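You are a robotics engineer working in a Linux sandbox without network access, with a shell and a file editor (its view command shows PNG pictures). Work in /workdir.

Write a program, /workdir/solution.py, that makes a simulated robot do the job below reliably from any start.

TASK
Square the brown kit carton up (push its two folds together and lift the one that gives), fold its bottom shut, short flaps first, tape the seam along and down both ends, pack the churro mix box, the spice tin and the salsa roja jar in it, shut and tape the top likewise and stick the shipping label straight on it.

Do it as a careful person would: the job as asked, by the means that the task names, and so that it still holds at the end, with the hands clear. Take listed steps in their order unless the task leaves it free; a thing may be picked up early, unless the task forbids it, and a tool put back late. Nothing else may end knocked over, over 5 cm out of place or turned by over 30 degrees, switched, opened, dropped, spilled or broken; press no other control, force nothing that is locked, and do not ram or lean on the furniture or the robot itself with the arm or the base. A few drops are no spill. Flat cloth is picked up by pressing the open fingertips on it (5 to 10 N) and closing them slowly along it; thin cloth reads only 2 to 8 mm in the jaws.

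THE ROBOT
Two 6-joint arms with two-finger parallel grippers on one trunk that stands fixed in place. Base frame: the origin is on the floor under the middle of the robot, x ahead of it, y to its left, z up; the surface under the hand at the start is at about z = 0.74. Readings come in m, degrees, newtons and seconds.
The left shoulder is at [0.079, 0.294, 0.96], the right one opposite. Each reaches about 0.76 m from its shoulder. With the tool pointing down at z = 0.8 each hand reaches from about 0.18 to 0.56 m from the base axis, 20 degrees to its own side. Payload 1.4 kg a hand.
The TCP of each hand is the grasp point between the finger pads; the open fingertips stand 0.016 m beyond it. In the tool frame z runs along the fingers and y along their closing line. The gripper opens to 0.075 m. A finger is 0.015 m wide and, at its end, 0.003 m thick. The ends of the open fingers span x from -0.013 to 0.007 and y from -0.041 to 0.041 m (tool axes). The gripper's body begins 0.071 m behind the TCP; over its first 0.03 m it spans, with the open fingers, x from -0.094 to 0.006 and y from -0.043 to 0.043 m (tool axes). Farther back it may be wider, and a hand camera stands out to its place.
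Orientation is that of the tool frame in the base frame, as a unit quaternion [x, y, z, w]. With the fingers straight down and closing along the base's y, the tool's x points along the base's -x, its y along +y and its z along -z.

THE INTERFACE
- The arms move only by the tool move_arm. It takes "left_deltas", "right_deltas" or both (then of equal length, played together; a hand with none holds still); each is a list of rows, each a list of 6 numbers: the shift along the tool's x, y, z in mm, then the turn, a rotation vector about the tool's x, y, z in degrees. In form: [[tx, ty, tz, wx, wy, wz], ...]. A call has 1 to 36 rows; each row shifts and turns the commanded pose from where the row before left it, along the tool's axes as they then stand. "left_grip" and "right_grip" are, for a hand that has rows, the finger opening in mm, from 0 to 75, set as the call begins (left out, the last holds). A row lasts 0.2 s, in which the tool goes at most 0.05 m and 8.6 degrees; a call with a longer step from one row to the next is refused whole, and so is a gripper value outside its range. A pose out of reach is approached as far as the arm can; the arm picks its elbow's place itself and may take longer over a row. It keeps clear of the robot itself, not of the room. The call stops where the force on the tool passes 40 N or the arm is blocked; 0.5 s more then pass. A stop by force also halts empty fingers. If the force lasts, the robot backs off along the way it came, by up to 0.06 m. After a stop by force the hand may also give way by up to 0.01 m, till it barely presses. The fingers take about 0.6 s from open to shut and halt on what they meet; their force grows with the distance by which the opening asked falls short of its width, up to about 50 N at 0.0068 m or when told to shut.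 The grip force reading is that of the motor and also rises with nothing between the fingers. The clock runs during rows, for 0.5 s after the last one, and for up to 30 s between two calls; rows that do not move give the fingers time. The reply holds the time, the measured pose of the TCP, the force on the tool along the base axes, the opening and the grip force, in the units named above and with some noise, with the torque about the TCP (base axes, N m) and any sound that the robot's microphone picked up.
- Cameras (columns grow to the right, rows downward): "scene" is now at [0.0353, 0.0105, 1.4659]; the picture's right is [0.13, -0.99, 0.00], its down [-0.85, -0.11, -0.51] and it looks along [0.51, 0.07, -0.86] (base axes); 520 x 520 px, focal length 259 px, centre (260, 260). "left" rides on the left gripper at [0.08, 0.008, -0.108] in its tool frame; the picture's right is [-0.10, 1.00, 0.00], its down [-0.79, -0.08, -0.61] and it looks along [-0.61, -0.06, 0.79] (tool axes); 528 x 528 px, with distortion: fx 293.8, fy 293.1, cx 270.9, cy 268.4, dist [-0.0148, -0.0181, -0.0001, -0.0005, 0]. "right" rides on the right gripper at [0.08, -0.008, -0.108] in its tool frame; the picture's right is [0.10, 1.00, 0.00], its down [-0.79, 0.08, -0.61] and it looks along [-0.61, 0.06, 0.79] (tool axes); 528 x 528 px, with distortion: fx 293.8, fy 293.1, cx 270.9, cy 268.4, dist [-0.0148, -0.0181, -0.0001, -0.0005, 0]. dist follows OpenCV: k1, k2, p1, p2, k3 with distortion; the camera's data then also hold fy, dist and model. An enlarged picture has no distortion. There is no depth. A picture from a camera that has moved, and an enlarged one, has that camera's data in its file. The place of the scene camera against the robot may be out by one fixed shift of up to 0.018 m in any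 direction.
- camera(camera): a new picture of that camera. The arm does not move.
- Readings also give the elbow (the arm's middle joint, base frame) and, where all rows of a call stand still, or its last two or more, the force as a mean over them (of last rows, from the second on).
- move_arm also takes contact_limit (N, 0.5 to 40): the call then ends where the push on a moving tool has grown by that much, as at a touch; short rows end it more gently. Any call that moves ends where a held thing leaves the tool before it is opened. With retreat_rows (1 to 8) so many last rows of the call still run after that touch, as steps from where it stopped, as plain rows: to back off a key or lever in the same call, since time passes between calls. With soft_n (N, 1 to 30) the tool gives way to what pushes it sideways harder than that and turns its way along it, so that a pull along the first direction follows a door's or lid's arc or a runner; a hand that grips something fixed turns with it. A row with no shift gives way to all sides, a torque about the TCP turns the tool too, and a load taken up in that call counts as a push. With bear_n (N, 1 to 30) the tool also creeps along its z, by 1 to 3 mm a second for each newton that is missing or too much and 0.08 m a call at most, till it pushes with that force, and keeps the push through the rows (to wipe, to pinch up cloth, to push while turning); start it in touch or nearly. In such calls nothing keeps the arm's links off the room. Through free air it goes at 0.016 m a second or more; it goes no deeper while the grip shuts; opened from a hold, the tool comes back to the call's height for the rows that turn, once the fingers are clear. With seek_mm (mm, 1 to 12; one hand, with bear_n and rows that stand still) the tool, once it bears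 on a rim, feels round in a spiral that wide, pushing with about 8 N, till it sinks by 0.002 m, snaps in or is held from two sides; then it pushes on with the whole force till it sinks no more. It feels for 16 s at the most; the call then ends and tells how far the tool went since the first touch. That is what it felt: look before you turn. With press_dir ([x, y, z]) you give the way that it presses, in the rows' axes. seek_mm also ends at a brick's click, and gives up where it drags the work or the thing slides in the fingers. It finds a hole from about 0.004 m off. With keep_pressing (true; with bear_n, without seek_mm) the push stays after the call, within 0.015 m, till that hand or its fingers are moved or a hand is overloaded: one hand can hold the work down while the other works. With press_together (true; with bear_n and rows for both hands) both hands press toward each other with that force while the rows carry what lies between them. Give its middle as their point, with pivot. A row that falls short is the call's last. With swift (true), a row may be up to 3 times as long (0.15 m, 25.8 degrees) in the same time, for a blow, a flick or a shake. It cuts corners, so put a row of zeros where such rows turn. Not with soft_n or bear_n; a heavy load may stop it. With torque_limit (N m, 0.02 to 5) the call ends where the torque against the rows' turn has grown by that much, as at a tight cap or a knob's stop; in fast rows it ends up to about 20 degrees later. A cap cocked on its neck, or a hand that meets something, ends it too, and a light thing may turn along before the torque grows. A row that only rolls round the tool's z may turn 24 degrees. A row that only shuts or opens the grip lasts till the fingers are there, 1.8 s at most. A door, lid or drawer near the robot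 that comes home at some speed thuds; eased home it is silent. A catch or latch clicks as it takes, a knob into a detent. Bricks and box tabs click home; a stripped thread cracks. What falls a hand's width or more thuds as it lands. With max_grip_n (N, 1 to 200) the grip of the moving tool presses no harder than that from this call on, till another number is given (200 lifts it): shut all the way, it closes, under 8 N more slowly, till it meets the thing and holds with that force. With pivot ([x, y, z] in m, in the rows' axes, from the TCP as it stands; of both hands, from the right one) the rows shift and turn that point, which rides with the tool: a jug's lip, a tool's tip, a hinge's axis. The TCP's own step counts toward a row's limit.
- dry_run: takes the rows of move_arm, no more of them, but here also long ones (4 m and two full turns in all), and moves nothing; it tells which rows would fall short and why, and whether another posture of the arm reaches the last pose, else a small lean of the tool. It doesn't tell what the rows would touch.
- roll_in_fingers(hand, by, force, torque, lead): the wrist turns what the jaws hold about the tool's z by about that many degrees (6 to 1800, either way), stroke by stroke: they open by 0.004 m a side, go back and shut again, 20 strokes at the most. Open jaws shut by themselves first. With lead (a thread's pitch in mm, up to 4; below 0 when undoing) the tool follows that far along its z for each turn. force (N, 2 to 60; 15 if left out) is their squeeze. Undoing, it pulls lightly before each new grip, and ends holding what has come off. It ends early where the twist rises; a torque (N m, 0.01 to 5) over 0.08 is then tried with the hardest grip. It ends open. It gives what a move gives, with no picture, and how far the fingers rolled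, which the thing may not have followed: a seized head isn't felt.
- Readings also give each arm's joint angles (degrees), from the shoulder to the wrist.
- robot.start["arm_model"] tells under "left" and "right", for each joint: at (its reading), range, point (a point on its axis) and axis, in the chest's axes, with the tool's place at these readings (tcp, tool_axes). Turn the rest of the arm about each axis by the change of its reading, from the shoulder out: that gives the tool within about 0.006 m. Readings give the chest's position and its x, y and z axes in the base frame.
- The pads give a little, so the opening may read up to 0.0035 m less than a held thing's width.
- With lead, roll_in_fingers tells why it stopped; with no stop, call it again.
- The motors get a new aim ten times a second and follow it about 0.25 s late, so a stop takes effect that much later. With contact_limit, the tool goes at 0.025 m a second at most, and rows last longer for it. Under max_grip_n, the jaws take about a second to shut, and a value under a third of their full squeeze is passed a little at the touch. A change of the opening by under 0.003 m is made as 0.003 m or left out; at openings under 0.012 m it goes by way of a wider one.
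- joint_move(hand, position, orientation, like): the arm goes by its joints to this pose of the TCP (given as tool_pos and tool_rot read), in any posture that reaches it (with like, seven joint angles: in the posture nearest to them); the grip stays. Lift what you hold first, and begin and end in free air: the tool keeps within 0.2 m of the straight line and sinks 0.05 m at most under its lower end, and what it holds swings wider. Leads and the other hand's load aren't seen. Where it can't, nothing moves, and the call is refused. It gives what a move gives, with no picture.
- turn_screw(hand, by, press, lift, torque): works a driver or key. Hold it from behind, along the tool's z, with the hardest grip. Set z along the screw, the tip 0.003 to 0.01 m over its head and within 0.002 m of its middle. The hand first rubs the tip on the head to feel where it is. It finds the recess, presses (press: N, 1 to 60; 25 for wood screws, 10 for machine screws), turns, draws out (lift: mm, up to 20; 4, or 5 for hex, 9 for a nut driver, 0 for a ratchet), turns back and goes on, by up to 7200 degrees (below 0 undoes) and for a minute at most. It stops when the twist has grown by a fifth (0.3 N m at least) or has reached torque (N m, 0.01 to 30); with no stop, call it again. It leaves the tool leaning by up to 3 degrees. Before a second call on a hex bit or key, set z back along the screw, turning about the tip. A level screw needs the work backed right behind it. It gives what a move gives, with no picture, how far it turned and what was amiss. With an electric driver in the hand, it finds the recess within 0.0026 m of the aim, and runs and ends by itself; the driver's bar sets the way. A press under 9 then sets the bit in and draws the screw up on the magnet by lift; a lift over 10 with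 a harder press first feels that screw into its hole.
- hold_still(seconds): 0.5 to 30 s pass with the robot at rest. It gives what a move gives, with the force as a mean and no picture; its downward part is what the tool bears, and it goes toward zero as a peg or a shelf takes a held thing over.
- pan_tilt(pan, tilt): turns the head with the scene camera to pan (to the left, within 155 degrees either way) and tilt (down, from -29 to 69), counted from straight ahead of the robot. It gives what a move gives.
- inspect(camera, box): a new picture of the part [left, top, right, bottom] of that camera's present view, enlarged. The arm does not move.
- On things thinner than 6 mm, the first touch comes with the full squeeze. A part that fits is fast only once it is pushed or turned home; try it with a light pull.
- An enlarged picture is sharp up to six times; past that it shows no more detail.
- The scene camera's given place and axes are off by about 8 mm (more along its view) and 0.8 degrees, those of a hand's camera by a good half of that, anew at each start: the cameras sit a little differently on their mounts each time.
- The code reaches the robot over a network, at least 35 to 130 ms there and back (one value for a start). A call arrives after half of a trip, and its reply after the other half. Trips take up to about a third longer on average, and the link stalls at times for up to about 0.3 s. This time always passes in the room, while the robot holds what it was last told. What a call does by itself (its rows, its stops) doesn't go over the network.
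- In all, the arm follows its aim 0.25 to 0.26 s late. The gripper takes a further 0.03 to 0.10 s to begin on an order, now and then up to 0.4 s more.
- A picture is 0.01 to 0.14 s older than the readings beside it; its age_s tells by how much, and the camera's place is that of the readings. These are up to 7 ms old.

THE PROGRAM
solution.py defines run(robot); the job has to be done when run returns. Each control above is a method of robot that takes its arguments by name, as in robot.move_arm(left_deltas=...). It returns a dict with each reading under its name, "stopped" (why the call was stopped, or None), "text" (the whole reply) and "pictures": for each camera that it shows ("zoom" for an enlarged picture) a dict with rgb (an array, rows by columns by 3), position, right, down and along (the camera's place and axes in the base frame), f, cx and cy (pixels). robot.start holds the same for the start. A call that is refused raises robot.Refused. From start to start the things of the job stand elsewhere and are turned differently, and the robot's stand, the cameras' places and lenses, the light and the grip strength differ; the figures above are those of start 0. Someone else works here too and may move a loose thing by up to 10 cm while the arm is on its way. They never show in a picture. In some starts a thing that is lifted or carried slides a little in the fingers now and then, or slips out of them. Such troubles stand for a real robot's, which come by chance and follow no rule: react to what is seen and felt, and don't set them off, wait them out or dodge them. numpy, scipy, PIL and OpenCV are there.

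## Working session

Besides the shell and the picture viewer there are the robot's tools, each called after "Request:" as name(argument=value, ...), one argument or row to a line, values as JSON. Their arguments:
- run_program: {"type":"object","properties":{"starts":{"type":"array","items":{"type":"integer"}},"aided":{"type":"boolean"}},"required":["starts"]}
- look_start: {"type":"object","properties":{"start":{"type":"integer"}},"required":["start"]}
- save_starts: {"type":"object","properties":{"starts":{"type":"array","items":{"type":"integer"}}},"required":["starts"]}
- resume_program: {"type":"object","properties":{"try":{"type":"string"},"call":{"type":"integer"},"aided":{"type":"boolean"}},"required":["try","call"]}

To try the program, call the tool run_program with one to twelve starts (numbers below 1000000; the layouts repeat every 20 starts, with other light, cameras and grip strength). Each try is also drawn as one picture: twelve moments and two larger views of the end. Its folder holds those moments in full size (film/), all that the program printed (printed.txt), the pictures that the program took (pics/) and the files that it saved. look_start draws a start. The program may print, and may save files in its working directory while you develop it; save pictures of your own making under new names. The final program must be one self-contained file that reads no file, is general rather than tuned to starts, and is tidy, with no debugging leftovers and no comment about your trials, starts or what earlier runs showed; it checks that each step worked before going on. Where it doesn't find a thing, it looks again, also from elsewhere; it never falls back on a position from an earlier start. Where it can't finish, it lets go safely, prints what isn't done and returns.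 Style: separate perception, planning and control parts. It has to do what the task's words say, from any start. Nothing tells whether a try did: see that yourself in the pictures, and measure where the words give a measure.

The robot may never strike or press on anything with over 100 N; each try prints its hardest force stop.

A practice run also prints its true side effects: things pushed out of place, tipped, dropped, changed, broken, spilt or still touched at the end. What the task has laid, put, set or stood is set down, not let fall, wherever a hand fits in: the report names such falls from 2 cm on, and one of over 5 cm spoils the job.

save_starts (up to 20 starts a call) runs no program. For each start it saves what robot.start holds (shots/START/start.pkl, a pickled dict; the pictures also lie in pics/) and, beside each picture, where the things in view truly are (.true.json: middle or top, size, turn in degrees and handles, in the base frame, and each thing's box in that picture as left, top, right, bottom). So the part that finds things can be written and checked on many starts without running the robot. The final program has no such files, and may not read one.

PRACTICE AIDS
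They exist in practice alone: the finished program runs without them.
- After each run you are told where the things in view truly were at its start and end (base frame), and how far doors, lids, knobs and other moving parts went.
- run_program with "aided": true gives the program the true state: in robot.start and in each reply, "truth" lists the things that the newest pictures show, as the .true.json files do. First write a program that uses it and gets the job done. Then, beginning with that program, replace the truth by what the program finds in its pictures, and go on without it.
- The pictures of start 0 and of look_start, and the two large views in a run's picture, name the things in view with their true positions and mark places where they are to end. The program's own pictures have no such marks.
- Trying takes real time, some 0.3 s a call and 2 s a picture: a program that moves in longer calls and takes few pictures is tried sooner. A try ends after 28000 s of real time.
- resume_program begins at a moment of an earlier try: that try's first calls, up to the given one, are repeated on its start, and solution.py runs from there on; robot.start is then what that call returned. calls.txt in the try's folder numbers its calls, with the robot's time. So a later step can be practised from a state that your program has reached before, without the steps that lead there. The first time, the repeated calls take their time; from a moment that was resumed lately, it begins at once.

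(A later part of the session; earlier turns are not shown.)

Request:
run_program(
  starts=[60,62,65,68,71,64,66,69,70,72,73,79],
  aided=true,
)

```text
start 60: the program ran to its end; ended at 837 s after 530 calls; force stops 0; side effects: none; picture: runs/071_start60/film.png
truly, at the start (base frame, m): brown kit carton middle [0.371, -0.08, 0.742], turned -73.0 degrees; churro mix box middle [0.433, 0.207, 0.759], turned 23.0 degrees; brown kit carton inside top [0.328, -0.093, 0.818], turned -73.0 degrees; spice tin middle [0.299, 0.126, 0.756], turned 25.0 degrees; salsa roja jar middle [0.494, 0.386, 0.76], turned -111.0 degrees; shipping label middle [0.582, 0.175, 0.815], turned -97.0 degrees; brown kit carton left bottom flap middle [0.28, -0.071, 0.748], turned to 0.0 degrees (shut 90.0, open 0.0); brown kit carton front bottom flap middle [0.286, -0.106, 0.742], turned to 0.0 degrees (shut 90.0, open 0.0); brown kit carton left wall middle [0.361, -0.047, 0.748], turned to 2.0 degrees (shut 90.0, open 0.0); brown kit carton back bottom flap middle [0.329, -0.249, 0.751], turned to 0.0 degrees (shut 90.0, open 0.0); brown kit carton back wall middle [0.414, -0.224, 0.751], turned to 178.0 degrees (shut 90.0, open 0.0); brown kit carton left top flap middle [0.442, -0.022, 0.748], turned to 0.0 degrees (shut 90.0, open 0.0); brown kit carton front top flap middle [0.456, -0.055, 0.742], turned to 0.0 degrees (shut 90.0, open 0.0); brown kit carton back top flap middle [0.499, -0.198, 0.751], turned to 0.0 degrees (shut 90.0, open 0.0); label feeder middle [0.608, 0.171, 0.777], turned -97.0 degrees; red tape gun middle [0.436, -0.404, 0.769], turned 0.0 degrees
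truly, at the end (base frame, m): brown kit carton middle [0.512, -0.123, 0.792], turned -86.0 degrees; shipping label middle [0.402, -0.132, 0.845], turned -175.0 degrees; red tape gun middle [0.43, -0.408, 0.769], turned 0.0 degrees; folded teal t-shirt middle [0.426, 0.788, 0.791], turned -90.0 degrees; brown kit carton right wall middle [0.443, -0.242, 0.792], turned to 88.0 degrees (shut 90.0, open 0.0); brown kit carton right top flap middle [0.439, -0.204, 0.839], turned to 90.0 degrees (shut 90.0, open 0.0); folded teal t-shirt middle [0.428, 0.795, 0.771], turned -89.0 degrees; folded teal t-shirt middle [0.416, 0.789, 0.75], turned -91.0 degrees
truly, parts that move: brown kit carton left bottom flap turns from 90 (shut) to 0 (open) degrees: 0 at the start, -0.6 to 150.8 on the way, 89.7 at the end; brown kit carton front bottom flap turns from 90 (shut) to 0 (open) degrees: 0 at the start, -0.4 to 90.4 on the way, 90 at the end; brown kit carton left wall turns from 90 (shut) to 0 (open) degrees: 2 at the start, 2 to 135 on the way, 88 at the end; brown kit carton back bottom flap turns from 90 (shut) to 0 (open) degrees: 0 at the start, -10.9 to 90.4 on the way, 90 at the end; brown kit carton back wall turns from 90 (shut) to 0 (open) degrees: 178 at the start, 45 to 178 on the way, 92 at the end; brown kit carton left top flap turns from 90 (shut) to 0 (open) degrees: 0 at the start, 0 to 154.6 on the way, 93.3 at the end; brown kit carton front top flap turns from 90 (shut) to 0 (open) degrees: 0 at the start, -11.6 to 90.4 on the way, 90.3 at the end; brown kit carton back top flap turns from 90 (shut) to 0 (open) degrees: 0 at the start, -1.2 to 90.4 on the way, 90.3 at the end

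start 62: the program ran to its end; ended at 958 s after 647 calls; force stops 0; side effects: none; picture: runs/071_start62/film.png
truly, at the start (base frame, m): brown kit carton middle [0.5, -0.18, 0.742], turned -90.0 degrees; churro mix box middle [0.492, 0.045, 0.759], turned -94.0 degrees; brown kit carton inside top [0.455, -0.18, 0.818], turned -90.0 degrees; spice tin middle [0.384, 0.017, 0.756], turned -20.0 degrees; salsa roja jar middle [0.474, 0.177, 0.76], turned 121.0 degrees; shipping label middle [0.615, 0.075, 0.815], turned -90.0 degrees; brown kit carton back bottom flap middle [0.411, -0.33, 0.751], turned to 0.0 degrees (shut 90.0, open 0.0); brown kit carton front bottom flap middle [0.411, -0.18, 0.742], turned to 0.0 degrees (shut 90.0, open 0.0); brown kit carton left bottom flap middle [0.415, -0.145, 0.748], turned to 0.0 degrees (shut 90.0, open 0.0); brown kit carton back wall middle [0.5, -0.33, 0.751], turned to 178.0 degrees (shut 90.0, open 0.0); brown kit carton left wall middle [0.5, -0.145, 0.748], turned to 2.0 degrees (shut 90.0, open 0.0); brown kit carton back top flap middle [0.589, -0.33, 0.751], turned to 0.0 degrees (shut 90.0, open 0.0); brown kit carton front top flap middle [0.589, -0.18, 0.742], turned to 0.0 degrees (shut 90.0, open 0.0); brown kit carton left top flap middle [0.585, -0.145, 0.748], turned to 0.0 degrees (shut 90.0, open 0.0); folded teal t-shirt middle [0.526, 0.638, 0.791], turned -90.0 degrees; folded teal t-shirt middle [0.528, 0.645, 0.771], turned -89.0 degrees
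truly, at the end (base frame, m): brown kit carton middle [0.513, -0.128, 0.792], turned -88.0 degrees; shipping label middle [0.404, -0.124, 0.845], turned -179.0 degrees; folded teal t-shirt middle [0.526, 0.638, 0.791], turned -90.0 degrees; folded teal t-shirt middle [0.528, 0.645, 0.771], turned -89.0 degrees; folded teal t-shirt middle [0.516, 0.639, 0.75], turned -91.0 degrees; red tape gun middle [0.52, -0.591, 0.769], turned 10.0 degrees; brown kit carton right wall middle [0.439, -0.245, 0.792], turned to 87.6 degrees (shut 90.0, open 0.0); brown kit carton right top flap middle [0.437, -0.207, 0.839], turned to 90.0 degrees (shut 90.0, open 0.0)
truly, parts that move: brown kit carton back bottom flap turns from 90 (shut) to 0 (open) degrees: 0 at the start, -11 to 90.5 on the way, 90 at the end; brown kit carton front bottom flap turns from 90 (shut) to 0 (open) degrees: 0 at the start, -0.4 to 90.4 on the way, 90 at the end; brown kit carton left bottom flap turns from 90 (shut) to 0 (open) degrees: 0 at the start, 0 to 148.6 on the way, 89.7 at the end; brown kit carton back wall turns from 90 (shut) to 0 (open) degrees: 178 at the start, 45 to 178 on the way, 92.4 at the end; brown kit carton left wall turns from 90 (shut) to 0 (open) degrees: 2 at the start, 2 to 135 on the way, 87.6 at the end; brown kit carton back top flap turns from 90 (shut) to 0 (open) degrees: 0 at the start, -3 to 90.4 on the way, 90.3 at the end; brown kit carton front top flap turns from 90 (shut) to 0 (open) degrees: 0 at the start, -14.4 to 90.4 on the way, 90.3 at the end; brown kit carton left top flap turns from 90 (shut) to 0 (open) degrees: 0 at the start, -0.8 to 154.3 on the way, 92.9 at the end

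start 65: the program ran to its end; ended at 943 s after 602 calls; force stops 2, the hardest at 40 N; side effects: none; picture: runs/071_start65/film.png
truly, at the start (base frame, m): brown kit carton middle [0.519, -0.215, 0.742], turned -65.0 degrees; churro mix box middle [0.548, 0.012, 0.759], turned -87.0 degrees; brown kit carton inside top [0.479, -0.234, 0.818], turned -65.0 degrees; spice tin middle [0.464, 0.018, 0.756], turned 96.0 degrees; salsa roja jar middle [0.495, 0.112, 0.76], turned -11.0 degrees; shipping label middle [0.707, 0.005, 0.815], turned -63.0 degrees; brown kit carton left bottom flap middle [0.427, -0.22, 0.748], turned to 0.0 degrees (shut 90.0, open 0.0); brown kit carton front bottom flap middle [0.439, -0.253, 0.742], turned to 0.0 degrees (shut 90.0, open 0.0); brown kit carton left wall middle [0.504, -0.184, 0.748], turned to 2.0 degrees (shut 90.0, open 0.0); brown kit carton back bottom flap middle [0.503, -0.389, 0.751], turned to 0.0 degrees (shut 90.0, open 0.0); brown kit carton back wall middle [0.583, -0.351, 0.751], turned to 178.0 degrees (shut 90.0, open 0.0); brown kit carton left top flap middle [0.581, -0.147, 0.748], turned to 0.0 degrees (shut 90.0, open 0.0); brown kit carton front top flap middle [0.599, -0.177, 0.742], turned to 0.0 degrees (shut 90.0, open 0.0); brown kit carton back top flap middle [0.663, -0.313, 0.751], turned to 0.0 degrees (shut 90.0, open 0.0)
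truly, at the end (base frame, m): brown kit carton middle [0.518, -0.208, 0.792], turned -67.0 degrees; shipping label middle [0.418, -0.249, 0.845], turned -156.0 degrees; brown kit carton back top flap middle [0.414, -0.259, 0.843], turned to 90.3 degrees (shut 90.0, open 0.0); brown kit carton back wall middle [0.379, -0.274, 0.792], turned to 92.1 degrees (shut 90.0, open 0.0); brown kit carton right top flap middle [0.477, -0.309, 0.839], turned to 90.0 degrees (shut 90.0, open 0.0); brown kit carton right wall middle [0.493, -0.343, 0.792], turned to 87.9 degrees (shut 90.0, open 0.0); folded teal t-shirt middle [0.576, 0.588, 0.791], turned -90.0 degrees; folded teal t-shirt middle [0.578, 0.595, 0.771], turned -89.0 degrees; brown kit carton front top flap middle [0.483, -0.223, 0.843], turned to 90.2 degrees (shut 90.0, open 0.0); brown kit carton left top flap middle [0.42, -0.173, 0.839], turned to 90.0 degrees (shut 90.0, open 0.0)
truly, parts that move: brown kit carton left bottom flap turns from 90 (shut) to 0 (open) degrees: 0 at the start, -0.7 to 145.5 on the way, 89.7 at the end; brown kit carton front bottom flap turns from 90 (shut) to 0 (open) degrees: 0 at the start, -0.6 to 90.3 on the way, 90 at the end; brown kit carton left wall turns from 90 (shut) to 0 (open) degrees: 2 at the start, 2 to 135 on the way, 87.9 at the end; brown kit carton back bottom flap turns from 90 (shut) to 0 (open) degrees: 0 at the start, -10 to 90.4 on the way, 90 at the end; brown kit carton back wall turns from 90 (shut) to 0 (open) degrees: 178 at the start, 45 to 178 on the way, 92.1 at the end; brown kit carton left top flap turns from 90 (shut) to 0 (open) degrees: 0 at the start, -1.5 to 145.4 on the way, 90 at the end; brown kit carton front top flap turns from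 90 (shut) to 0 (open) degrees: 0 at the start, -9.4 to 90.3 on the way, 90.2 at the end; brown kit carton back top flap turns from 90 (shut) to 0 (open) degrees: 0 at the start, -4.9 to 90.3 on the way, 90.3 at the end

start 68: the program ran to its end; ended at 561 s after 310 calls; force stops 0; side effects: none; picture: runs/071_start68/film.png
truly, at the start (base frame, m): churro mix box middle [0.463, -0.071, 0.759], turned 16.0 degrees; brown kit carton inside top [0.47, -0.25, 0.818], turned -91.0 degrees; spice tin middle [0.481, 0.07, 0.756], turned -80.0 degrees; salsa roja jar middle [0.322, -0.052, 0.76], turned 94.0 degrees; shipping label middle [0.595, -0.052, 0.815], turned -89.0 degrees; folded teal t-shirt middle [0.476, 0.538, 0.791], turned -90.0 degrees; folded teal t-shirt middle [0.478, 0.545, 0.771], turned -89.0 degrees; folded teal t-shirt middle [0.466, 0.539, 0.75], turned -91.0 degrees; brown kit carton left bottom flap middle [0.43, -0.215, 0.748], turned to 0.0 degrees (shut 90.0, open 0.0); brown kit carton front bottom flap middle [0.426, -0.25, 0.742], turned to 0.0 degrees (shut 90.0, open 0.0); brown kit carton back bottom flap middle [0.424, -0.4, 0.751], turned to 0.0 degrees (shut 90.0, open 0.0); brown kit carton left wall middle [0.515, -0.215, 0.748], turned to 2.0 degrees (shut 90.0, open 0.0); brown kit carton back wall middle [0.513, -0.4, 0.751], turned to 178.0 degrees (shut 90.0, open 0.0); brown kit carton left top flap middle [0.6, -0.216, 0.748], turned to 0.0 degrees (shut 90.0, open 0.0); brown kit carton front top flap middle [0.603, -0.251, 0.742], turned to 0.0 degrees (shut 90.0, open 0.0); brown kit carton back top flap middle [0.602, -0.401, 0.751], turned to 0.0 degrees (shut 90.0, open 0.0)
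truly, at the end (base frame, m): brown kit carton middle [0.48, -0.034, 0.792], turned -90.0 degrees; churro mix box middle [0.582, 0.18, 0.759], turned 29.0 degrees; spice tin middle [0.485, 0.179, 0.756], turned -89.0 degrees; salsa roja jar middle [0.321, 0.199, 0.76], turned -180.0 degrees; shipping label middle [0.595, -0.052, 0.815], turned -89.0 degrees; folded teal t-shirt middle [0.476, 0.538, 0.791], turned -90.0 degrees; folded teal t-shirt middle [0.478, 0.545, 0.771], turned -89.0 degrees; folded teal t-shirt middle [0.466, 0.539, 0.75], turned -91.0 degrees; red tape gun middle [0.47, -0.615, 0.769], turned 0.0 degrees; brown kit carton right top flap middle [0.404, -0.149, 0.877], turned to 0.0 degrees (shut 90.0, open 0.0)
truly, parts that move: brown kit carton left bottom flap turns from 90 (shut) to 0 (open) degrees: 0 at the start, -1 to 147.6 on the way, 91.8 at the end; brown kit carton front bottom flap turns from 90 (shut) to 0 (open) degrees: 0 at the start, -1.3 to 90.4 on the way, 90.3 at the end; brown kit carton back bottom flap turns from 90 (shut) to 0 (open) degrees: 0 at the start, -11.1 to 90.5 on the way, 90.4 at the end; brown kit carton left wall turns from 90 (shut) to 0 (open) degrees: 2 at the start, 2 to 135 on the way, 87.4 at the end; brown kit carton back wall turns from 90 (shut) to 0 (open) degrees: 178 at the start, 45 to 178 on the way, 92.6 at the end; brown kit carton left top flap turns from 90 (shut) to 0 (open) degrees: 0 at the start, 0 to 10.8 on the way, 1.1 at the end; brown kit carton front top flap turns from 90 (shut) to 0 (open) degrees: 0 at the start, -9.9 to 12.1 on the way, 1.3 at the end; brown kit carton back top flap turns from 90 (shut) to 0 (open) degrees: 0 at the start, -6.3 to 9.1 on the way, -0.5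 at the end

start 71: the program ran to its end; ended at 998 s after 705 calls; force stops 0; side effects: none; picture: runs/071_start71/film.png
truly, at the start (base frame, m): brown kit carton middle [0.517, -0.198, 0.742], turned -106.0 degrees; churro mix box middle [0.493, 0.223, 0.759], turned -29.0 degrees; brown kit carton inside top [0.474, -0.186, 0.818], turned -106.0 degrees; spice tin middle [0.515, 0.047, 0.756], turned -58.0 degrees; salsa roja jar middle [0.389, -0.048, 0.76], turned -86.0 degrees; shipping label middle [0.648, 0.03, 0.815], turned -74.0 degrees; brown kit carton front bottom flap middle [0.432, -0.174, 0.742], turned to 0.0 degrees (shut 90.0, open 0.0); brown kit carton left bottom flap middle [0.445, -0.141, 0.748], turned to 0.0 degrees (shut 90.0, open 0.0); brown kit carton back bottom flap middle [0.391, -0.318, 0.751], turned to 0.0 degrees (shut 90.0, open 0.0); brown kit carton left wall middle [0.527, -0.164, 0.748], turned to 2.0 degrees (shut 90.0, open 0.0); brown kit carton back wall middle [0.477, -0.342, 0.751], turned to 178.0 degrees (shut 90.0, open 0.0); folded teal t-shirt middle [0.526, 0.588, 0.791], turned -90.0 degrees; brown kit carton left top flap middle [0.608, -0.186, 0.748], turned to 0.0 degrees (shut 90.0, open 0.0); brown kit carton front top flap middle [0.603, -0.221, 0.742], turned to 0.0 degrees (shut 90.0, open 0.0); folded teal t-shirt middle [0.528, 0.595, 0.771], turned -89.0 degrees; brown kit carton back top flap middle [0.563, -0.366, 0.751], turned to 0.0 degrees (shut 90.0, open 0.0)
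truly, at the end (base frame, m): brown kit carton middle [0.487, -0.154, 0.792], turned -73.0 degrees; shipping label middle [0.373, -0.186, 0.845], turned -163.0 degrees; brown kit carton right top flap middle [0.435, -0.249, 0.839], turned to 90.0 degrees (shut 90.0, open 0.0); brown kit carton right wall middle [0.447, -0.285, 0.792], turned to 88.5 degrees (shut 90.0, open 0.0); brown kit carton back top flap middle [0.378, -0.191, 0.843], turned to 90.3 degrees (shut 90.0, open 0.0); folded teal t-shirt middle [0.526, 0.588, 0.791], turned -90.0 degrees; brown kit carton back wall middle [0.341, -0.202, 0.792], turned to 91.5 degrees (shut 90.0, open 0.0); folded teal t-shirt middle [0.528, 0.595, 0.771], turned -89.0 degrees; folded teal t-shirt middle [0.516, 0.589, 0.75], turned -91.0 degrees; red tape gun middle [0.562, -0.581, 0.769], turned -2.0 degrees; brown kit carton front top flap middle [0.451, -0.165, 0.843], turned to 90.3 degrees (shut 90.0, open 0.0)
truly, parts that move: brown kit carton front bottom flap turns from 90 (shut) to 0 (open) degrees: 0 at the start, -1.9 to 90.4 on the way, 90 at the end; brown kit carton left bottom flap turns from 90 (shut) to 0 (open) degrees: 0 at the start, -1.3 to 150 on the way, 89.7 at the end; brown kit carton back bottom flap turns from 90 (shut) to 0 (open) degrees: 0 at the start, -10.6 to 90.4 on the way, 90 at the end; brown kit carton left wall turns from 90 (shut) to 0 (open) degrees: 2 at the start, 2 to 135 on the way, 88.5 at the end; brown kit carton back wall turns from 90 (shut) to 0 (open) degrees: 178 at the start, 45 to 178 on the way, 91.5 at the end; brown kit carton left top flap turns from 90 (shut) to 0 (open) degrees: 0 at the start, 0 to 152.4 on the way, 91.4 at the end; brown kit carton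 front top flap turns from 90 (shut) to 0 (open) degrees: 0 at the start, -9.4 to 90.4 on the way, 90.3 at the end; brown kit carton back top flap turns from 90 (shut) to 0 (open) degrees: 0 at the start, -1.5 to 90.4 on the way, 90.3 at the end

start 64: the program ran to its end; ended at 836 s after 524 calls; force stops 0; side effects: none; picture: runs/071_start64/film.png
truly, at the start (base frame, m): brown kit carton middle [0.335, -0.075, 0.742], turned -74.0 degrees; churro mix box middle [0.459, 0.3, 0.759], turned 69.0 degrees; brown kit carton inside top [0.292, -0.087, 0.818], turned -74.0 degrees; spice tin middle [0.391, 0.173, 0.756], turned -23.0 degrees; salsa roja jar middle [0.324, 0.335, 0.76], turned -56.0 degrees; shipping label middle [0.581, 0.188, 0.815], turned -97.0 degrees; brown kit carton left bottom flap middle [0.244, -0.064, 0.748], turned to 0.0 degrees (shut 90.0, open 0.0); brown kit carton left wall middle [0.325, -0.041, 0.748], turned to 2.0 degrees (shut 90.0, open 0.0); brown kit carton front bottom flap middle [0.249, -0.099, 0.742], turned to 0.0 degrees (shut 90.0, open 0.0); brown kit carton left top flap middle [0.407, -0.018, 0.748], turned to 0.0 degrees (shut 90.0, open 0.0); brown kit carton front top flap middle [0.42, -0.051, 0.742], turned to 0.0 degrees (shut 90.0, open 0.0); brown kit carton back bottom flap middle [0.29, -0.244, 0.751], turned to 0.0 degrees (shut 90.0, open 0.0); brown kit carton back wall middle [0.376, -0.219, 0.751], turned to 178.0 degrees (shut 90.0, open 0.0); label feeder middle [0.607, 0.185, 0.777], turned -97.0 degrees; brown kit carton back top flap middle [0.461, -0.195, 0.751], turned to 0.0 degrees (shut 90.0, open 0.0)
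truly, at the end (base frame, m): brown kit carton middle [0.514, -0.141, 0.792], turned -89.0 degrees; shipping label middle [0.407, -0.143, 0.845], turned -179.0 degrees; red tape gun middle [0.45, -0.479, 0.769], turned 25.0 degrees; brown kit carton right wall middle [0.439, -0.257, 0.792], turned to 87.7 degrees (shut 90.0, open 0.0); brown kit carton right top flap middle [0.437, -0.219, 0.839], turned to 90.0 degrees (shut 90.0, open 0.0)
truly, parts that move: brown kit carton left bottom flap turns from 90 (shut) to 0 (open) degrees: 0 at the start, -0.4 to 152.2 on the way, 89.7 at the end; brown kit carton left wall turns from 90 (shut) to 0 (open) degrees: 2 at the start, 2 to 135 on the way, 87.7 at the end; brown kit carton front bottom flap turns from 90 (shut) to 0 (open) degrees: 0 at the start, -2.8 to 90.4 on the way, 90 at the end; brown kit carton left top flap turns from 90 (shut) to 0 (open) degrees: 0 at the start, -1 to 153.8 on the way, 92.7 at the end; brown kit carton front top flap turns from 90 (shut) to 0 (open) degrees: 0 at the start, -12.8 to 90.4 on the way, 90.3 at the end; brown kit carton back bottom flap turns from 90 (shut) to 0 (open) degrees: 0 at the start, -10.4 to 90.4 on the way, 90 at the end; brown kit carton back wall turns from 90 (shut) to 0 (open) degrees: 178 at the start, 45 to 178 on the way, 92.3 at the end; brown kit carton back top flap turns from 90 (shut) to 0 (open) degrees: 0 at the start, -1.7 to 90.4 on the way, 90.3 at the end

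start 66: the program ran to its end; ended at 936 s after 614 calls; force stops 0; side effects: none; picture: runs/071_start66/film.png
truly, at the start (base frame, m): brown kit carton middle [0.505, -0.167, 0.742], turned -98.0 degrees; churro mix box middle [0.557, 0.034, 0.759], turned -47.0 degrees; brown kit carton inside top [0.461, -0.16, 0.818], turned -98.0 degrees; spice tin middle [0.438, 0.047, 0.756], turned -130.0 degrees; salsa roja jar middle [0.491, 0.171, 0.76], turned 171.0 degrees; shipping label middle [0.682, 0.081, 0.815], turned -95.0 degrees; brown kit carton back bottom flap middle [0.395, -0.302, 0.751], turned to 0.0 degrees (shut 90.0, open 0.0); brown kit carton front bottom flap middle [0.417, -0.154, 0.742], turned to 0.0 degrees (shut 90.0, open 0.0); brown kit carton left bottom flap middle [0.426, -0.12, 0.748], turned to 0.0 degrees (shut 90.0, open 0.0); brown kit carton back wall middle [0.483, -0.315, 0.751], turned to 178.0 degrees (shut 90.0, open 0.0); brown kit carton left wall middle [0.51, -0.132, 0.748], turned to 2.0 degrees (shut 90.0, open 0.0); brown kit carton back top flap middle [0.57, -0.328, 0.751], turned to 0.0 degrees (shut 90.0, open 0.0); brown kit carton front top flap middle [0.593, -0.18, 0.742], turned to 0.0 degrees (shut 90.0, open 0.0); brown kit carton left top flap middle [0.594, -0.145, 0.748], turned to 0.0 degrees (shut 90.0, open 0.0); folded teal t-shirt middle [0.576, 0.638, 0.791], turned -90.0 degrees; folded teal t-shirt middle [0.578, 0.645, 0.771], turned -89.0 degrees
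truly, at the end (base frame, m): brown kit carton middle [0.528, -0.152, 0.792], turned -93.0 degrees; shipping label middle [0.418, -0.149, 0.845], turned 176.0 degrees; brown kit carton right wall middle [0.445, -0.263, 0.792], turned to 87.5 degrees (shut 90.0, open 0.0); brown kit carton right top flap middle [0.445, -0.224, 0.839], turned to 90.0 degrees (shut 90.0, open 0.0); folded teal t-shirt middle [0.576, 0.638, 0.791], turned -90.0 degrees
truly, parts that move: brown kit carton back bottom flap turns from 90 (shut) to 0 (open) degrees: 0 at the start, -8.6 to 90.4 on the way, 90 at the end; brown kit carton front bottom flap turns from 90 (shut) to 0 (open) degrees: 0 at the start, -1.7 to 90.3 on the way, 90 at the end; brown kit carton left bottom flap turns from 90 (shut) to 0 (open) degrees: 0 at the start, -0.7 to 143.9 on the way, 89.7 at the end; brown kit carton back wall turns from 90 (shut) to 0 (open) degrees: 178 at the start, 45 to 178 on the way, 92.5 at the end; brown kit carton left wall turns from 90 (shut) to 0 (open) degrees: 2 at the start, 2 to 135 on the way, 87.5 at the end; brown kit carton back top flap turns from 90 (shut) to 0 (open) degrees: 0 at the start, -1 to 90.3 on the way, 90.3 at the end; brown kit carton front top flap turns from 90 (shut) to 0 (open) degrees: 0 at the start, -10.6 to 90.3 on the way, 90.2 at the end; brown kit carton left top flap turns from 90 (shut) to 0 (open) degrees: 0 at the start, -5 to 145.2 on the way, 90 at the end

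start 69: the program ran to its end; ended at 768 s after 475 calls; force stops 0; side effects: none; picture: runs/071_start69/film.png
truly, at the start (base frame, m): brown kit carton middle [0.499, -0.206, 0.742], turned -73.0 degrees; churro mix box middle [0.515, 0.013, 0.759], turned 36.0 degrees; brown kit carton inside top [0.456, -0.219, 0.818], turned -73.0 degrees; spice tin middle [0.394, 0.043, 0.756], turned 78.0 degrees; salsa roja jar middle [0.426, 0.236, 0.76], turned 0.0 degrees; shipping label middle [0.627, 0.05, 0.815], turned -93.0 degrees; brown kit carton left bottom flap middle [0.407, -0.197, 0.748], turned to 0.0 degrees (shut 90.0, open 0.0); brown kit carton front bottom flap middle [0.414, -0.232, 0.742], turned to 0.0 degrees (shut 90.0, open 0.0); brown kit carton left wall middle [0.488, -0.172, 0.748], turned to 2.0 degrees (shut 90.0, open 0.0); brown kit carton back bottom flap middle [0.457, -0.375, 0.751], turned to 0.0 degrees (shut 90.0, open 0.0); brown kit carton back wall middle [0.542, -0.349, 0.751], turned to 178.0 degrees (shut 90.0, open 0.0); brown kit carton left top flap middle [0.57, -0.148, 0.748], turned to 0.0 degrees (shut 90.0, open 0.0); brown kit carton front top flap middle [0.584, -0.18, 0.742], turned to 0.0 degrees (shut 90.0, open 0.0); label feeder middle [0.653, 0.049, 0.777], turned -93.0 degrees; brown kit carton back top flap middle [0.627, -0.324, 0.751], turned to 0.0 degrees (shut 90.0, open 0.0)
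truly, at the end (base frame, m): brown kit carton middle [0.525, -0.132, 0.792], turned -88.0 degrees; shipping label middle [0.414, -0.138, 0.845], turned -179.0 degrees; folded teal t-shirt middle [0.476, 0.638, 0.791], turned -90.0 degrees; folded teal t-shirt middle [0.478, 0.645, 0.771], turned -89.0 degrees; red tape gun middle [0.462, -0.634, 0.769], turned 21.0 degrees; folded teal t-shirt middle [0.466, 0.639, 0.75], turned -91.0 degrees; brown kit carton right wall middle [0.451, -0.25, 0.792], turned to 87.5 degrees (shut 90.0, open 0.0); brown kit carton right top flap middle [0.449, -0.212, 0.839], turned to 90.0 degrees (shut 90.0, open 0.0)
truly, parts that move: brown kit carton left bottom flap turns from 90 (shut) to 0 (open) degrees: 0 at the start, -0.7 to 151.7 on the way, 89.7 at the end; brown kit carton front bottom flap turns from 90 (shut) to 0 (open) degrees: 0 at the start, -0.8 to 90.4 on the way, 90 at the end; brown kit carton left wall turns from 90 (shut) to 0 (open) degrees: 2 at the start, 2 to 135 on the way, 87.5 at the end; brown kit carton back bottom flap turns from 90 (shut) to 0 (open) degrees: 0 at the start, -10 to 90.3 on the way, 90 at the end; brown kit carton back wall turns from 90 (shut) to 0 (open) degrees: 178 at the start, 45 to 178 on the way, 92.5 at the end; brown kit carton left top flap turns from 90 (shut) to 0 (open) degrees: 0 at the start, -0.6 to 155.1 on the way, 93.5 at the end; brown kit carton front top flap turns from 90 (shut) to 0 (open) degrees: 0 at the start, -11.7 to 90.4 on the way, 90.2 at the end; brown kit carton back top flap turns from 90 (shut) to 0 (open) degrees: 0 at the start, -5.9 to 90.3 on the way, 90.3 at the end

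start 70: the program ran to its end; ended at 1029 s after 691 calls; force stops 0; side effects: none; picture: runs/071_start70/film.png
truly, at the start (base frame, m): brown kit carton middle [0.32, -0.099, 0.742], turned -77.0 degrees; churro mix box middle [0.384, 0.129, 0.759], turned -108.0 degrees; brown kit carton inside top [0.277, -0.109, 0.818], turned -77.0 degrees; spice tin middle [0.29, 0.168, 0.756], turned 98.0 degrees; salsa roja jar middle [0.291, 0.302, 0.76], turned -4.0 degrees; shipping label middle [0.503, 0.183, 0.815], turned -124.0 degrees; label feeder middle [0.524, 0.169, 0.777], turned -124.0 degrees; brown kit carton left wall middle [0.312, -0.065, 0.748], turned to 2.0 degrees (shut 90.0, open 0.0); brown kit carton left bottom flap middle [0.229, -0.084, 0.748], turned to 0.0 degrees (shut 90.0, open 0.0); brown kit carton front bottom flap middle [0.234, -0.12, 0.742], turned to 0.0 degrees (shut 90.0, open 0.0); brown kit carton left top flap middle [0.395, -0.046, 0.748], turned to 0.0 degrees (shut 90.0, open 0.0); brown kit carton front top flap middle [0.407, -0.079, 0.742], turned to 0.0 degrees (shut 90.0, open 0.0); brown kit carton back wall middle [0.354, -0.245, 0.751], turned to 178.0 degrees (shut 90.0, open 0.0); brown kit carton back bottom flap middle [0.268, -0.265, 0.751], turned to 0.0 degrees (shut 90.0, open 0.0); brown kit carton back top flap middle [0.441, -0.225, 0.751], turned to 0.0 degrees (shut 90.0, open 0.0)
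truly, at the end (base frame, m): brown kit carton middle [0.533, -0.132, 0.792], turned -87.0 degrees; shipping label middle [0.422, -0.139, 0.845], turned -176.0 degrees; red tape gun middle [0.457, -0.481, 0.769], turned -13.0 degrees; folded teal t-shirt middle [0.426, 0.738, 0.791], turned -90.0 degrees; folded teal t-shirt middle [0.428, 0.745, 0.771], turned -89.0 degrees; folded teal t-shirt middle [0.416, 0.739, 0.75], turned -91.0 degrees; brown kit carton right top flap middle [0.46, -0.213, 0.839], turned to 90.0 degrees (shut 90.0, open 0.0); brown kit carton right wall middle [0.463, -0.251, 0.792], turned to 88.1 degrees (shut 90.0, open 0.0)
truly, parts that move: brown kit carton left wall turns from 90 (shut) to 0 (open) degrees: 2 at the start, 2 to 135 on the way, 88.1 at the end; brown kit carton left bottom flap turns from 90 (shut) to 0 (open) degrees: 0 at the start, -0.2 to 148.2 on the way, 89.7 at the end; brown kit carton front bottom flap turns from 90 (shut) to 0 (open) degrees: 0 at the start, -1.4 to 90.4 on the way, 90 at the end; brown kit carton left top flap turns from 90 (shut) to 0 (open) degrees: 0 at the start, -1.5 to 153.6 on the way, 92.1 at the end; brown kit carton front top flap turns from 90 (shut) to 0 (open) degrees: 0 at the start, -11.4 to 90.4 on the way, 90.1 at the end; brown kit carton back wall turns from 90 (shut) to 0 (open) degrees: 178 at the start, 45 to 178 on the way, 91.9 at the end; brown kit carton back bottom flap turns from 90 (shut) to 0 (open) degrees: 0 at the start, -10.5 to 90.6 on the way, 90 at the end; brown kit carton back top flap turns from 90 (shut) to 0 (open) degrees: 0 at the start, -1.3 to 90.3 on the way, 90.3 at the end

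start 72: the program ran to its end; ended at 863 s after 547 calls; force stops 0; side effects: none; picture: runs/071_start72/film.png
truly, at the start (base frame, m): brown kit carton middle [0.539, -0.244, 0.742], turned -101.0 degrees; churro mix box middle [0.434, 0.19, 0.759], turned 75.0 degrees; brown kit carton inside top [0.495, -0.236, 0.818], turned -101.0 degrees; spice tin middle [0.4, 0.024, 0.756], turned -73.0 degrees; salsa roja jar middle [0.496, -0.046, 0.76], turned 109.0 degrees; shipping label middle [0.557, 0.145, 0.815], turned -63.0 degrees; brown kit carton left bottom flap middle [0.462, -0.194, 0.748], turned to 0.0 degrees (shut 90.0, open 0.0); brown kit carton front bottom flap middle [0.452, -0.227, 0.742], turned to 0.0 degrees (shut 90.0, open 0.0); brown kit carton back bottom flap middle [0.423, -0.375, 0.751], turned to 0.0 degrees (shut 90.0, open 0.0); brown kit carton left wall middle [0.546, -0.21, 0.748], turned to 2.0 degrees (shut 90.0, open 0.0); folded teal t-shirt middle [0.476, 0.638, 0.791], turned -90.0 degrees; brown kit carton back wall middle [0.51, -0.392, 0.751], turned to 178.0 degrees (shut 90.0, open 0.0); folded teal t-shirt middle [0.478, 0.645, 0.771], turned -89.0 degrees; folded teal t-shirt middle [0.466, 0.639, 0.75], turned -91.0 degrees; brown kit carton left top flap middle [0.629, -0.226, 0.748], turned to 0.0 degrees (shut 90.0, open 0.0); brown kit carton front top flap middle [0.626, -0.261, 0.742], turned to 0.0 degrees (shut 90.0, open 0.0)
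truly, at the end (base frame, m): brown kit carton middle [0.536, -0.127, 0.792], turned -78.0 degrees; shipping label middle [0.424, -0.15, 0.845], turned -167.0 degrees; folded teal t-shirt middle [0.476, 0.638, 0.791], turned -90.0 degrees; folded teal t-shirt middle [0.478, 0.645, 0.771], turned -89.0 degrees; folded teal t-shirt middle [0.466, 0.639, 0.75], turned -91.0 degrees; brown kit carton right top flap middle [0.476, -0.218, 0.839], turned to 90.0 degrees (shut 90.0, open 0.0)
truly, parts that move: brown kit carton left bottom flap turns from 90 (shut) to 0 (open) degrees: 0 at the start, -0.9 to 147.4 on the way, 89.7 at the end; brown kit carton front bottom flap turns from 90 (shut) to 0 (open) degrees: 0 at the start, -0.5 to 90.4 on the way, 90 at the end; brown kit carton back bottom flap turns from 90 (shut) to 0 (open) degrees: 0 at the start, -11.6 to 90.6 on the way, 90 at the end; brown kit carton left wall turns from 90 (shut) to 0 (open) degrees: 2 at the start, 2 to 135 on the way, 88 at the end; brown kit carton back wall turns from 90 (shut) to 0 (open) degrees: 178 at the start, 45 to 178 on the way, 92 at the end; brown kit carton left top flap turns from 90 (shut) to 0 (open) degrees: 0 at the start, -0.7 to 150.2 on the way, 90.2 at the end; brown kit carton front top flap turns from 90 (shut) to 0 (open) degrees: 0 at the start, -10.9 to 90.3 on the way, 90.2 at the end; brown kit carton back top flap turns from 90 (shut) to 0 (open) degrees: 0 at the start, -1.9 to 90.3 on the way, 90.3 at the end

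start 73: the program ran to its end; ended at 1143 s after 792 calls; force stops 0; side effects: none; picture: runs/071_start73/film.png
truly, at the start (base frame, m): churro mix box middle [0.413, 0.149, 0.759], turned 168.0 degrees; brown kit carton inside top [0.384, -0.07, 0.818], turned -79.0 degrees; spice tin middle [0.62, -0.015, 0.756], turned -162.0 degrees; salsa roja jar middle [0.448, 0.26, 0.76], turned -92.0 degrees; shipping label middle [0.623, 0.169, 0.815], turned -91.0 degrees; brown kit carton front bottom flap middle [0.34, -0.079, 0.742], turned to 0.0 degrees (shut 90.0, open 0.0); brown kit carton left bottom flap middle [0.338, -0.043, 0.748], turned to 0.0 degrees (shut 90.0, open 0.0); brown kit carton back bottom flap middle [0.368, -0.226, 0.751], turned to 0.0 degrees (shut 90.0, open 0.0); brown kit carton left wall middle [0.421, -0.028, 0.748], turned to 2.0 degrees (shut 90.0, open 0.0); brown kit carton back wall middle [0.456, -0.209, 0.751], turned to 178.0 degrees (shut 90.0, open 0.0); brown kit carton left top flap middle [0.505, -0.012, 0.748], turned to 0.0 degrees (shut 90.0, open 0.0); folded teal t-shirt middle [0.476, 0.738, 0.791], turned -90.0 degrees; brown kit carton front top flap middle [0.515, -0.046, 0.742], turned to 0.0 degrees (shut 90.0, open 0.0); brown kit carton back top flap middle [0.543, -0.193, 0.751], turned to 0.0 degrees (shut 90.0, open 0.0); folded teal t-shirt middle [0.478, 0.745, 0.771], turned -89.0 degrees; folded teal t-shirt middle [0.466, 0.739, 0.75], turned -91.0 degrees
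truly, at the end (base frame, m): brown kit carton middle [0.52, -0.148, 0.792], turned -88.0 degrees; shipping label middle [0.412, -0.149, 0.845], turned -177.0 degrees; folded teal t-shirt middle [0.476, 0.738, 0.791], turned -90.0 degrees; brown kit carton right wall middle [0.447, -0.262, 0.792], turned to 90.3 degrees (shut 90.0, open 0.0); brown kit carton right top flap middle [0.446, -0.224, 0.839], turned to 90.0 degrees (shut 90.0, open 0.0); red tape gun middle [0.522, -0.482, 0.769], turned -7.0 degrees; folded teal t-shirt middle [0.478, 0.745, 0.771], turned -89.0 degrees; folded teal t-shirt middle [0.466, 0.739, 0.75], turned -91.0 degrees; brown kit carton back top flap middle [0.404, -0.151, 0.843], turned to 90.3 degrees (shut 90.0, open 0.0)
truly, parts that move: brown kit carton front bottom flap turns from 90 (shut) to 0 (open) degrees: 0 at the start, -2.1 to 90.3 on the way, 90 at the end; brown kit carton left bottom flap turns from 90 (shut) to 0 (open) degrees: 0 at the start, 0 to 150.2 on the way, 89.7 at the end; brown kit carton back bottom flap turns from 90 (shut) to 0 (open) degrees: 0 at the start, -13.4 to 90.4 on the way, 90 at the end; brown kit carton left wall turns from 90 (shut) to 0 (open) degrees: 2 at the start, 2 to 135 on the way, 90.3 at the end; brown kit carton back wall turns from 90 (shut) to 0 (open) degrees: 178 at the start, 45 to 178 on the way, 89.7 at the end; brown kit carton left top flap turns from 90 (shut) to 0 (open) degrees: 0 at the start, -1.5 to 134.3 on the way, 90 at the end; brown kit carton front top flap turns from 90 (shut) to 0 (open) degrees: 0 at the start, -11.5 to 90.3 on the way, 90.2 at the end; brown kit carton back top flap turns from 90 (shut) to 0 (open) degrees: 0 at the start, -2.9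 to 90.3 on the way, 90.3 at the end

start 79: the program ran to its end; ended at 820 s after 528 calls; force stops 0; side effects: none; picture: runs/071_start79/film.png
truly, at the start (base frame, m): brown kit carton middle [0.433, -0.093, 0.742], turned -79.0 degrees; churro mix box middle [0.362, 0.206, 0.759], turned 82.0 degrees; brown kit carton inside top [0.389, -0.102, 0.818], turned -79.0 degrees; spice tin middle [0.42, 0.36, 0.756], turned -111.0 degrees; salsa roja jar middle [0.578, 0.046, 0.76], turned -90.0 degrees; shipping label middle [0.558, 0.185, 0.815], turned -77.0 degrees; brown kit carton left bottom flap middle [0.343, -0.075, 0.748], turned to 0.0 degrees (shut 90.0, open 0.0); brown kit carton front bottom flap middle [0.346, -0.11, 0.742], turned to 0.0 degrees (shut 90.0, open 0.0); brown kit carton left wall middle [0.427, -0.059, 0.748], turned to 2.0 degrees (shut 90.0, open 0.0); brown kit carton back bottom flap middle [0.374, -0.257, 0.751], turned to 0.0 degrees (shut 90.0, open 0.0); brown kit carton left top flap middle [0.51, -0.043, 0.748], turned to 0.0 degrees (shut 90.0, open 0.0); brown kit carton back wall middle [0.461, -0.241, 0.751], turned to 178.0 degrees (shut 90.0, open 0.0); label feeder middle [0.584, 0.191, 0.777], turned -77.0 degrees; brown kit carton front top flap middle [0.52, -0.077, 0.742], turned to 0.0 degrees (shut 90.0, open 0.0); brown kit carton back top flap middle [0.548, -0.224, 0.751], turned to 0.0 degrees (shut 90.0, open 0.0)
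truly, at the end (base frame, m): brown kit carton middle [0.521, -0.134, 0.792], turned -87.0 degrees; shipping label middle [0.41, -0.138, 0.845], turned -177.0 degrees; red tape gun middle [0.459, -0.491, 0.769], turned 4.0 degrees; folded teal t-shirt middle [0.426, 0.738, 0.791], turned -90.0 degrees; folded teal t-shirt middle [0.428, 0.745, 0.771], turned -89.0 degrees; folded teal t-shirt middle [0.416, 0.739, 0.75], turned -91.0 degrees; brown kit carton right wall middle [0.449, -0.253, 0.792], turned to 87.5 degrees (shut 90.0, open 0.0); brown kit carton right top flap middle [0.446, -0.215, 0.839], turned to 90.0 degrees (shut 90.0, open 0.0)
truly, parts that move: brown kit carton left bottom flap turns from 90 (shut) to 0 (open) degrees: 0 at the start, -1 to 151 on the way, 89.7 at the end; brown kit carton front bottom flap turns from 90 (shut) to 0 (open) degrees: 0 at the start, -0.5 to 90.3 on the way, 90 at the end; brown kit carton left wall turns from 90 (shut) to 0 (open) degrees: 2 at the start, 2 to 135 on the way, 87.5 at the end; brown kit carton back bottom flap turns from 90 (shut) to 0 (open) degrees: 0 at the start, -10.9 to 90.3 on the way, 90 at the end; brown kit carton left top flap turns from 90 (shut) to 0 (open) degrees: 0 at the start, -1.4 to 152.6 on the way, 91.4 at the end; brown kit carton back wall turns from 90 (shut) to 0 (open) degrees: 178 at the start, 45 to 178 on the way, 92.5 at the end; brown kit carton front top flap turns from 90 (shut) to 0 (open) degrees: 0 at the start, -9.5 to 90.4 on the way, 90.3 at the end; brown kit carton back top flap turns from 90 (shut) to 0 (open) degrees: 0 at the start, -1.7 to 90.4 on the way, 90.3 at the end
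```

```bash
cd /workdir; for s in 60 62 65 68 71 64 66 69 70 72 73 79; do echo "== $s"; grep -E "FAIL|Error|bare|askew|stopped|heard" runs/071_start$s/log.txt | cut -c1-170 | head -14; done
```

```text
== 60
[178]  text: heard: snap
[212]  text: heard: snap
[419]  text: heard: snap
[450]  text: heard: snap
== 62
[162 282s] FAIL tape/prepare_taping/shut_long_flaps/fold the fingers have slipped off a long flap
[231]  text: heard: snap
[266]  text: heard: snap
[408 651s] FAIL tape/prepare_taping/shut_long_flaps/fold the fingers have slipped off a long flap
[474 716s] FAIL tape/prepare_taping/shut_long_flaps/fold a long flap does not give under the left hand, at about 66 degrees
[529]  text: heard: snap
[565]  text: heard: snap
== 65
  !stopped move_arm stopped in row 7 (right hand): the force on the tool passed its limit at 40 N (the readings are from after the stop); the commanded pose is now the me
[78 135s] FAIL break_open/stroke/drive/halt stopped in row 7 (right hand): the force on the tool passed its limit at 40 N (the readings are from after the
At 135 s, squaring the carton: stopped in row 7 (right hand): the force on the tool passed its limit at 40 N (the readings are from after the stop); the commanded pose is
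[196 330s] FAIL tape/prepare_taping/shut_long_flaps/fold the fingers have slipped off a long flap
[293]  text: heard: snap
[508]  text: heard: snap
  !stopped move_arm stopped in row 19 (right hand): the force on the tool passed its limit at 40 N (the readings are from after the stop); the commanded pose is now the m
[567 901s] FAIL lay_label/stroke/drive/halt stopped in row 19 (right hand): the force on the tool passed its limit at 40 N (the readings are from after th
At 901 s, sticking the label on: stopped in row 19 (right hand): the force on the tool passed its limit at 40 N (the readings are from after the stop); the commanded pose
== 68
[112 219s] FAIL seal/fold_short_flaps/crease/expect_carton the carton is not where it was
[126 242s] FAIL whole/seal/fold_short_flaps/crease the carton went askew under a short flap
At 242 s, shutting and taping its bottom: the carton went askew under a short flap. Trying again.
[208]  text: heard: snap
[238]  text: heard: snap
[273 496s] FAIL pack/pick_for_packing/carry/plan_transfer there is no way to carry the churro mix box
[273 496s] FAIL pick_for_packing/make_room/clear/plan_transfer there is no way to carry the spice tin
[273 496s] FAIL pick_for_packing/make_room/clear/plan_transfer there is no way to carry the spice tin
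[275 499s] FAIL pack/pick_for_packing/carry/plan_transfer there is no way to carry the churro mix box
[275 499s] FAIL pick_for_packing/make_room/clear/plan_transfer there is no way to carry the spice tin
[275 499s] FAIL pick_for_packing/make_room/clear/plan_transfer there is no way to carry the spice tin
[277 504s] FAIL pack/pick_for_packing/carry/plan_transfer there is no way to carry the churro mix box
[277 504s] FAIL pick_for_packing/make_room/clear/plan_transfer there is no way to carry the spice tin
[277 504s] FAIL pick_for_packing/make_room/clear/plan_transfer there is no way to carry the spice tin
== 71
[61 121s] FAIL _run_code/whole/square_up/square the carton does not stay square
  !stopped move_arm stopped in row 2 (right hand): the arm was blocked; the commanded pose is now the measured one
  !stopped move_arm stopped in row 36 (right hand): the arm was blocked; the commanded pose is now the measured one
[307]  text: heard: snap
  !stopped move_arm stopped in row 2 (right hand): the arm was blocked; the commanded pose is now the measured one
  !stopped move_arm stopped in row 2 (right hand): the arm was blocked; the commanded pose is now the measured one
  !stopped move_arm stopped in row 36 (right hand): the arm was blocked; the commanded pose is now the measured one
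[604]  text: heard: snap
== 64
[118 217s] FAIL tape/prepare_taping/shut_long_flaps/fold the fingers have slipped off a long flap
[182]  text: heard: snap
[212]  text: heard: snap
[410]  text: heard: snap
[442]  text: heard: snap
== 66
[130 236s] FAIL fold_short_flaps/shift/lead/expect_carton the carton is not where it was
[157 283s] FAIL tape/prepare_taping/shut_long_flaps/fold the fingers have slipped off a long flap
[220]  text: heard: snap
[255]  text: heard: snap
[448]  text: heard: snap
[490]  text: heard: snap
[535]  text: heard: snap
== 69
[195]  text: heard: snap
[374]  text: heard: snap
[408]  text: heard: snap
== 70
[63 104s] FAIL whole/square_up/slide_flat/stroke the robot is in its own way
[74 117s] FAIL whole/square_up/slide_flat/stroke the robot is in its own way
[85 130s] FAIL whole/square_up/slide_flat/stroke the robot is in its own way
[96 142s] FAIL whole/square_up/slide_flat/stroke the robot is in its own way
[264]  text: heard: snap
[338]  text: heard: snap
[596]  text: heard: snap
== 72
[204]  text: heard: snap
[238]  text: heard: snap
[423]  text: heard: snap
[459]  text: heard: snap
== 73
[188]  text: heard: snap
[260]  text: heard: snap
[308]  text: heard: snap
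[377]  text: heard: snap
[513 779s] FAIL whole/seal/fold_short_flaps/overbend_short_flaps the short flaps do not give
[621]  text: heard: snap
[660]  text: heard: snap
[712]  text: heard: snap
== 79
[179]  text: heard: snap
[214]  text: heard: snap
[416]  text: heard: snap
[452]  text: heard: snap
```

```bash
cd /workdir; grep -vE "bear|sight " runs/071_start68/log.txt | cut -c1-150 | grep -E "confirm (chur|spic|sals)|DONE|FAIL|File|Error" | head -60
```

```text
[21 20s]  confirm churr True [463 -72 -164] [0 -1 -0]
[21 20s]  confirm spice True [481 67 -81] [0 -3 -1]
[21 20s]  confirm salsa True [322 -52 -87] [0 -0 -0]
[21 20s] DONE 0 finding the things
[25 56s]  confirm spice True [481 73 -81] [-0 3 -1]
[34 68s]  confirm spice True [484 182 -90] [-1 3 -1]
[37 74s]  confirm salsa True [320 -52 -89] [-2 -0 -0]
[46 86s]  confirm salsa True [320 200 9] [-1 1 0]
[49 91s]  confirm churr True [463 -71 -164] [-0 -0 0]
[58 105s]  confirm churr True [583 182 -149] [1 2 2]
[90 167s] DONE 1 squaring the carton
[100 195s] DONE 2 standing it bottom up
[112 219s] FAIL seal/fold_short_flaps/crease/expect_carton the carton is not where it was
[126 242s] FAIL whole/seal/fold_short_flaps/crease the carton went askew under a short flap
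[246 432s] DONE 3 shutting and taping its bottom
[264 482s] DONE 4 turning it over
[273 496s] FAIL pack/pick_for_packing/carry/plan_transfer there is no way to carry the churro mix box
[273 496s] FAIL pick_for_packing/make_room/clear/plan_transfer there is no way to carry the spice tin
[273 496s] FAIL pick_for_packing/make_room/clear/plan_transfer there is no way to carry the spice tin
[275 499s] FAIL pack/pick_for_packing/carry/plan_transfer there is no way to carry the churro mix box
[275 499s] FAIL pick_for_packing/make_room/clear/plan_transfer there is no way to carry the spice tin
[275 499s] FAIL pick_for_packing/make_room/clear/plan_transfer there is no way to carry the spice tin
[277 504s] FAIL pack/pick_for_packing/carry/plan_transfer there is no way to carry the churro mix box
[277 504s] FAIL pick_for_packing/make_room/clear/plan_transfer there is no way to carry the spice tin
[277 504s] FAIL pick_for_packing/make_room/clear/plan_transfer there is no way to carry the spice tin
[279 508s] FAIL pack/pick_for_packing/carry/plan_transfer there is no way to carry the churro mix box
[279 508s] FAIL pick_for_packing/make_room/clear/plan_transfer there is no way to carry the spice tin
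[279 508s] FAIL pick_for_packing/make_room/clear/plan_transfer there is no way to carry the spice tin
[281 512s] FAIL pack/pick_for_packing/carry/plan_transfer there is no way to carry the churro mix box
[281 512s] FAIL pick_for_packing/make_room/clear/plan_transfer there is no way to carry the spice tin
[281 512s] FAIL pick_for_packing/make_room/clear/plan_transfer there is no way to carry the spice tin
[283 516s] FAIL pack/pick_for_packing/carry/plan_transfer there is no way to carry the churro mix box
[283 516s] FAIL pick_for_packing/make_room/clear/plan_transfer there is no way to carry the spice tin
[283 516s] FAIL pick_for_packing/make_room/clear/plan_transfer there is no way to carry the spice tin
[285 520s] FAIL pack/pick_for_packing/carry/plan_transfer there is no way to carry the churro mix box
[285 520s] FAIL pick_for_packing/make_room/clear/plan_transfer there is no way to carry the spice tin
[285 520s] FAIL pick_for_packing/make_room/clear/plan_transfer there is no way to carry the spice tin
  File "/workdir/lib/core.py", line 3323, in pick_for_packing
  File "/workdir/lib/core.py", line 2607, in carry
  File "/workdir/lib/core.py", line 1309, in plan_transfer
  File "/workdir/lib/core.py", line 2848, in clear
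  File "/workdir/lib/core.py", line 2842, in clear
  File "/workdir/lib/core.py", line 1309, in plan_transfer
```

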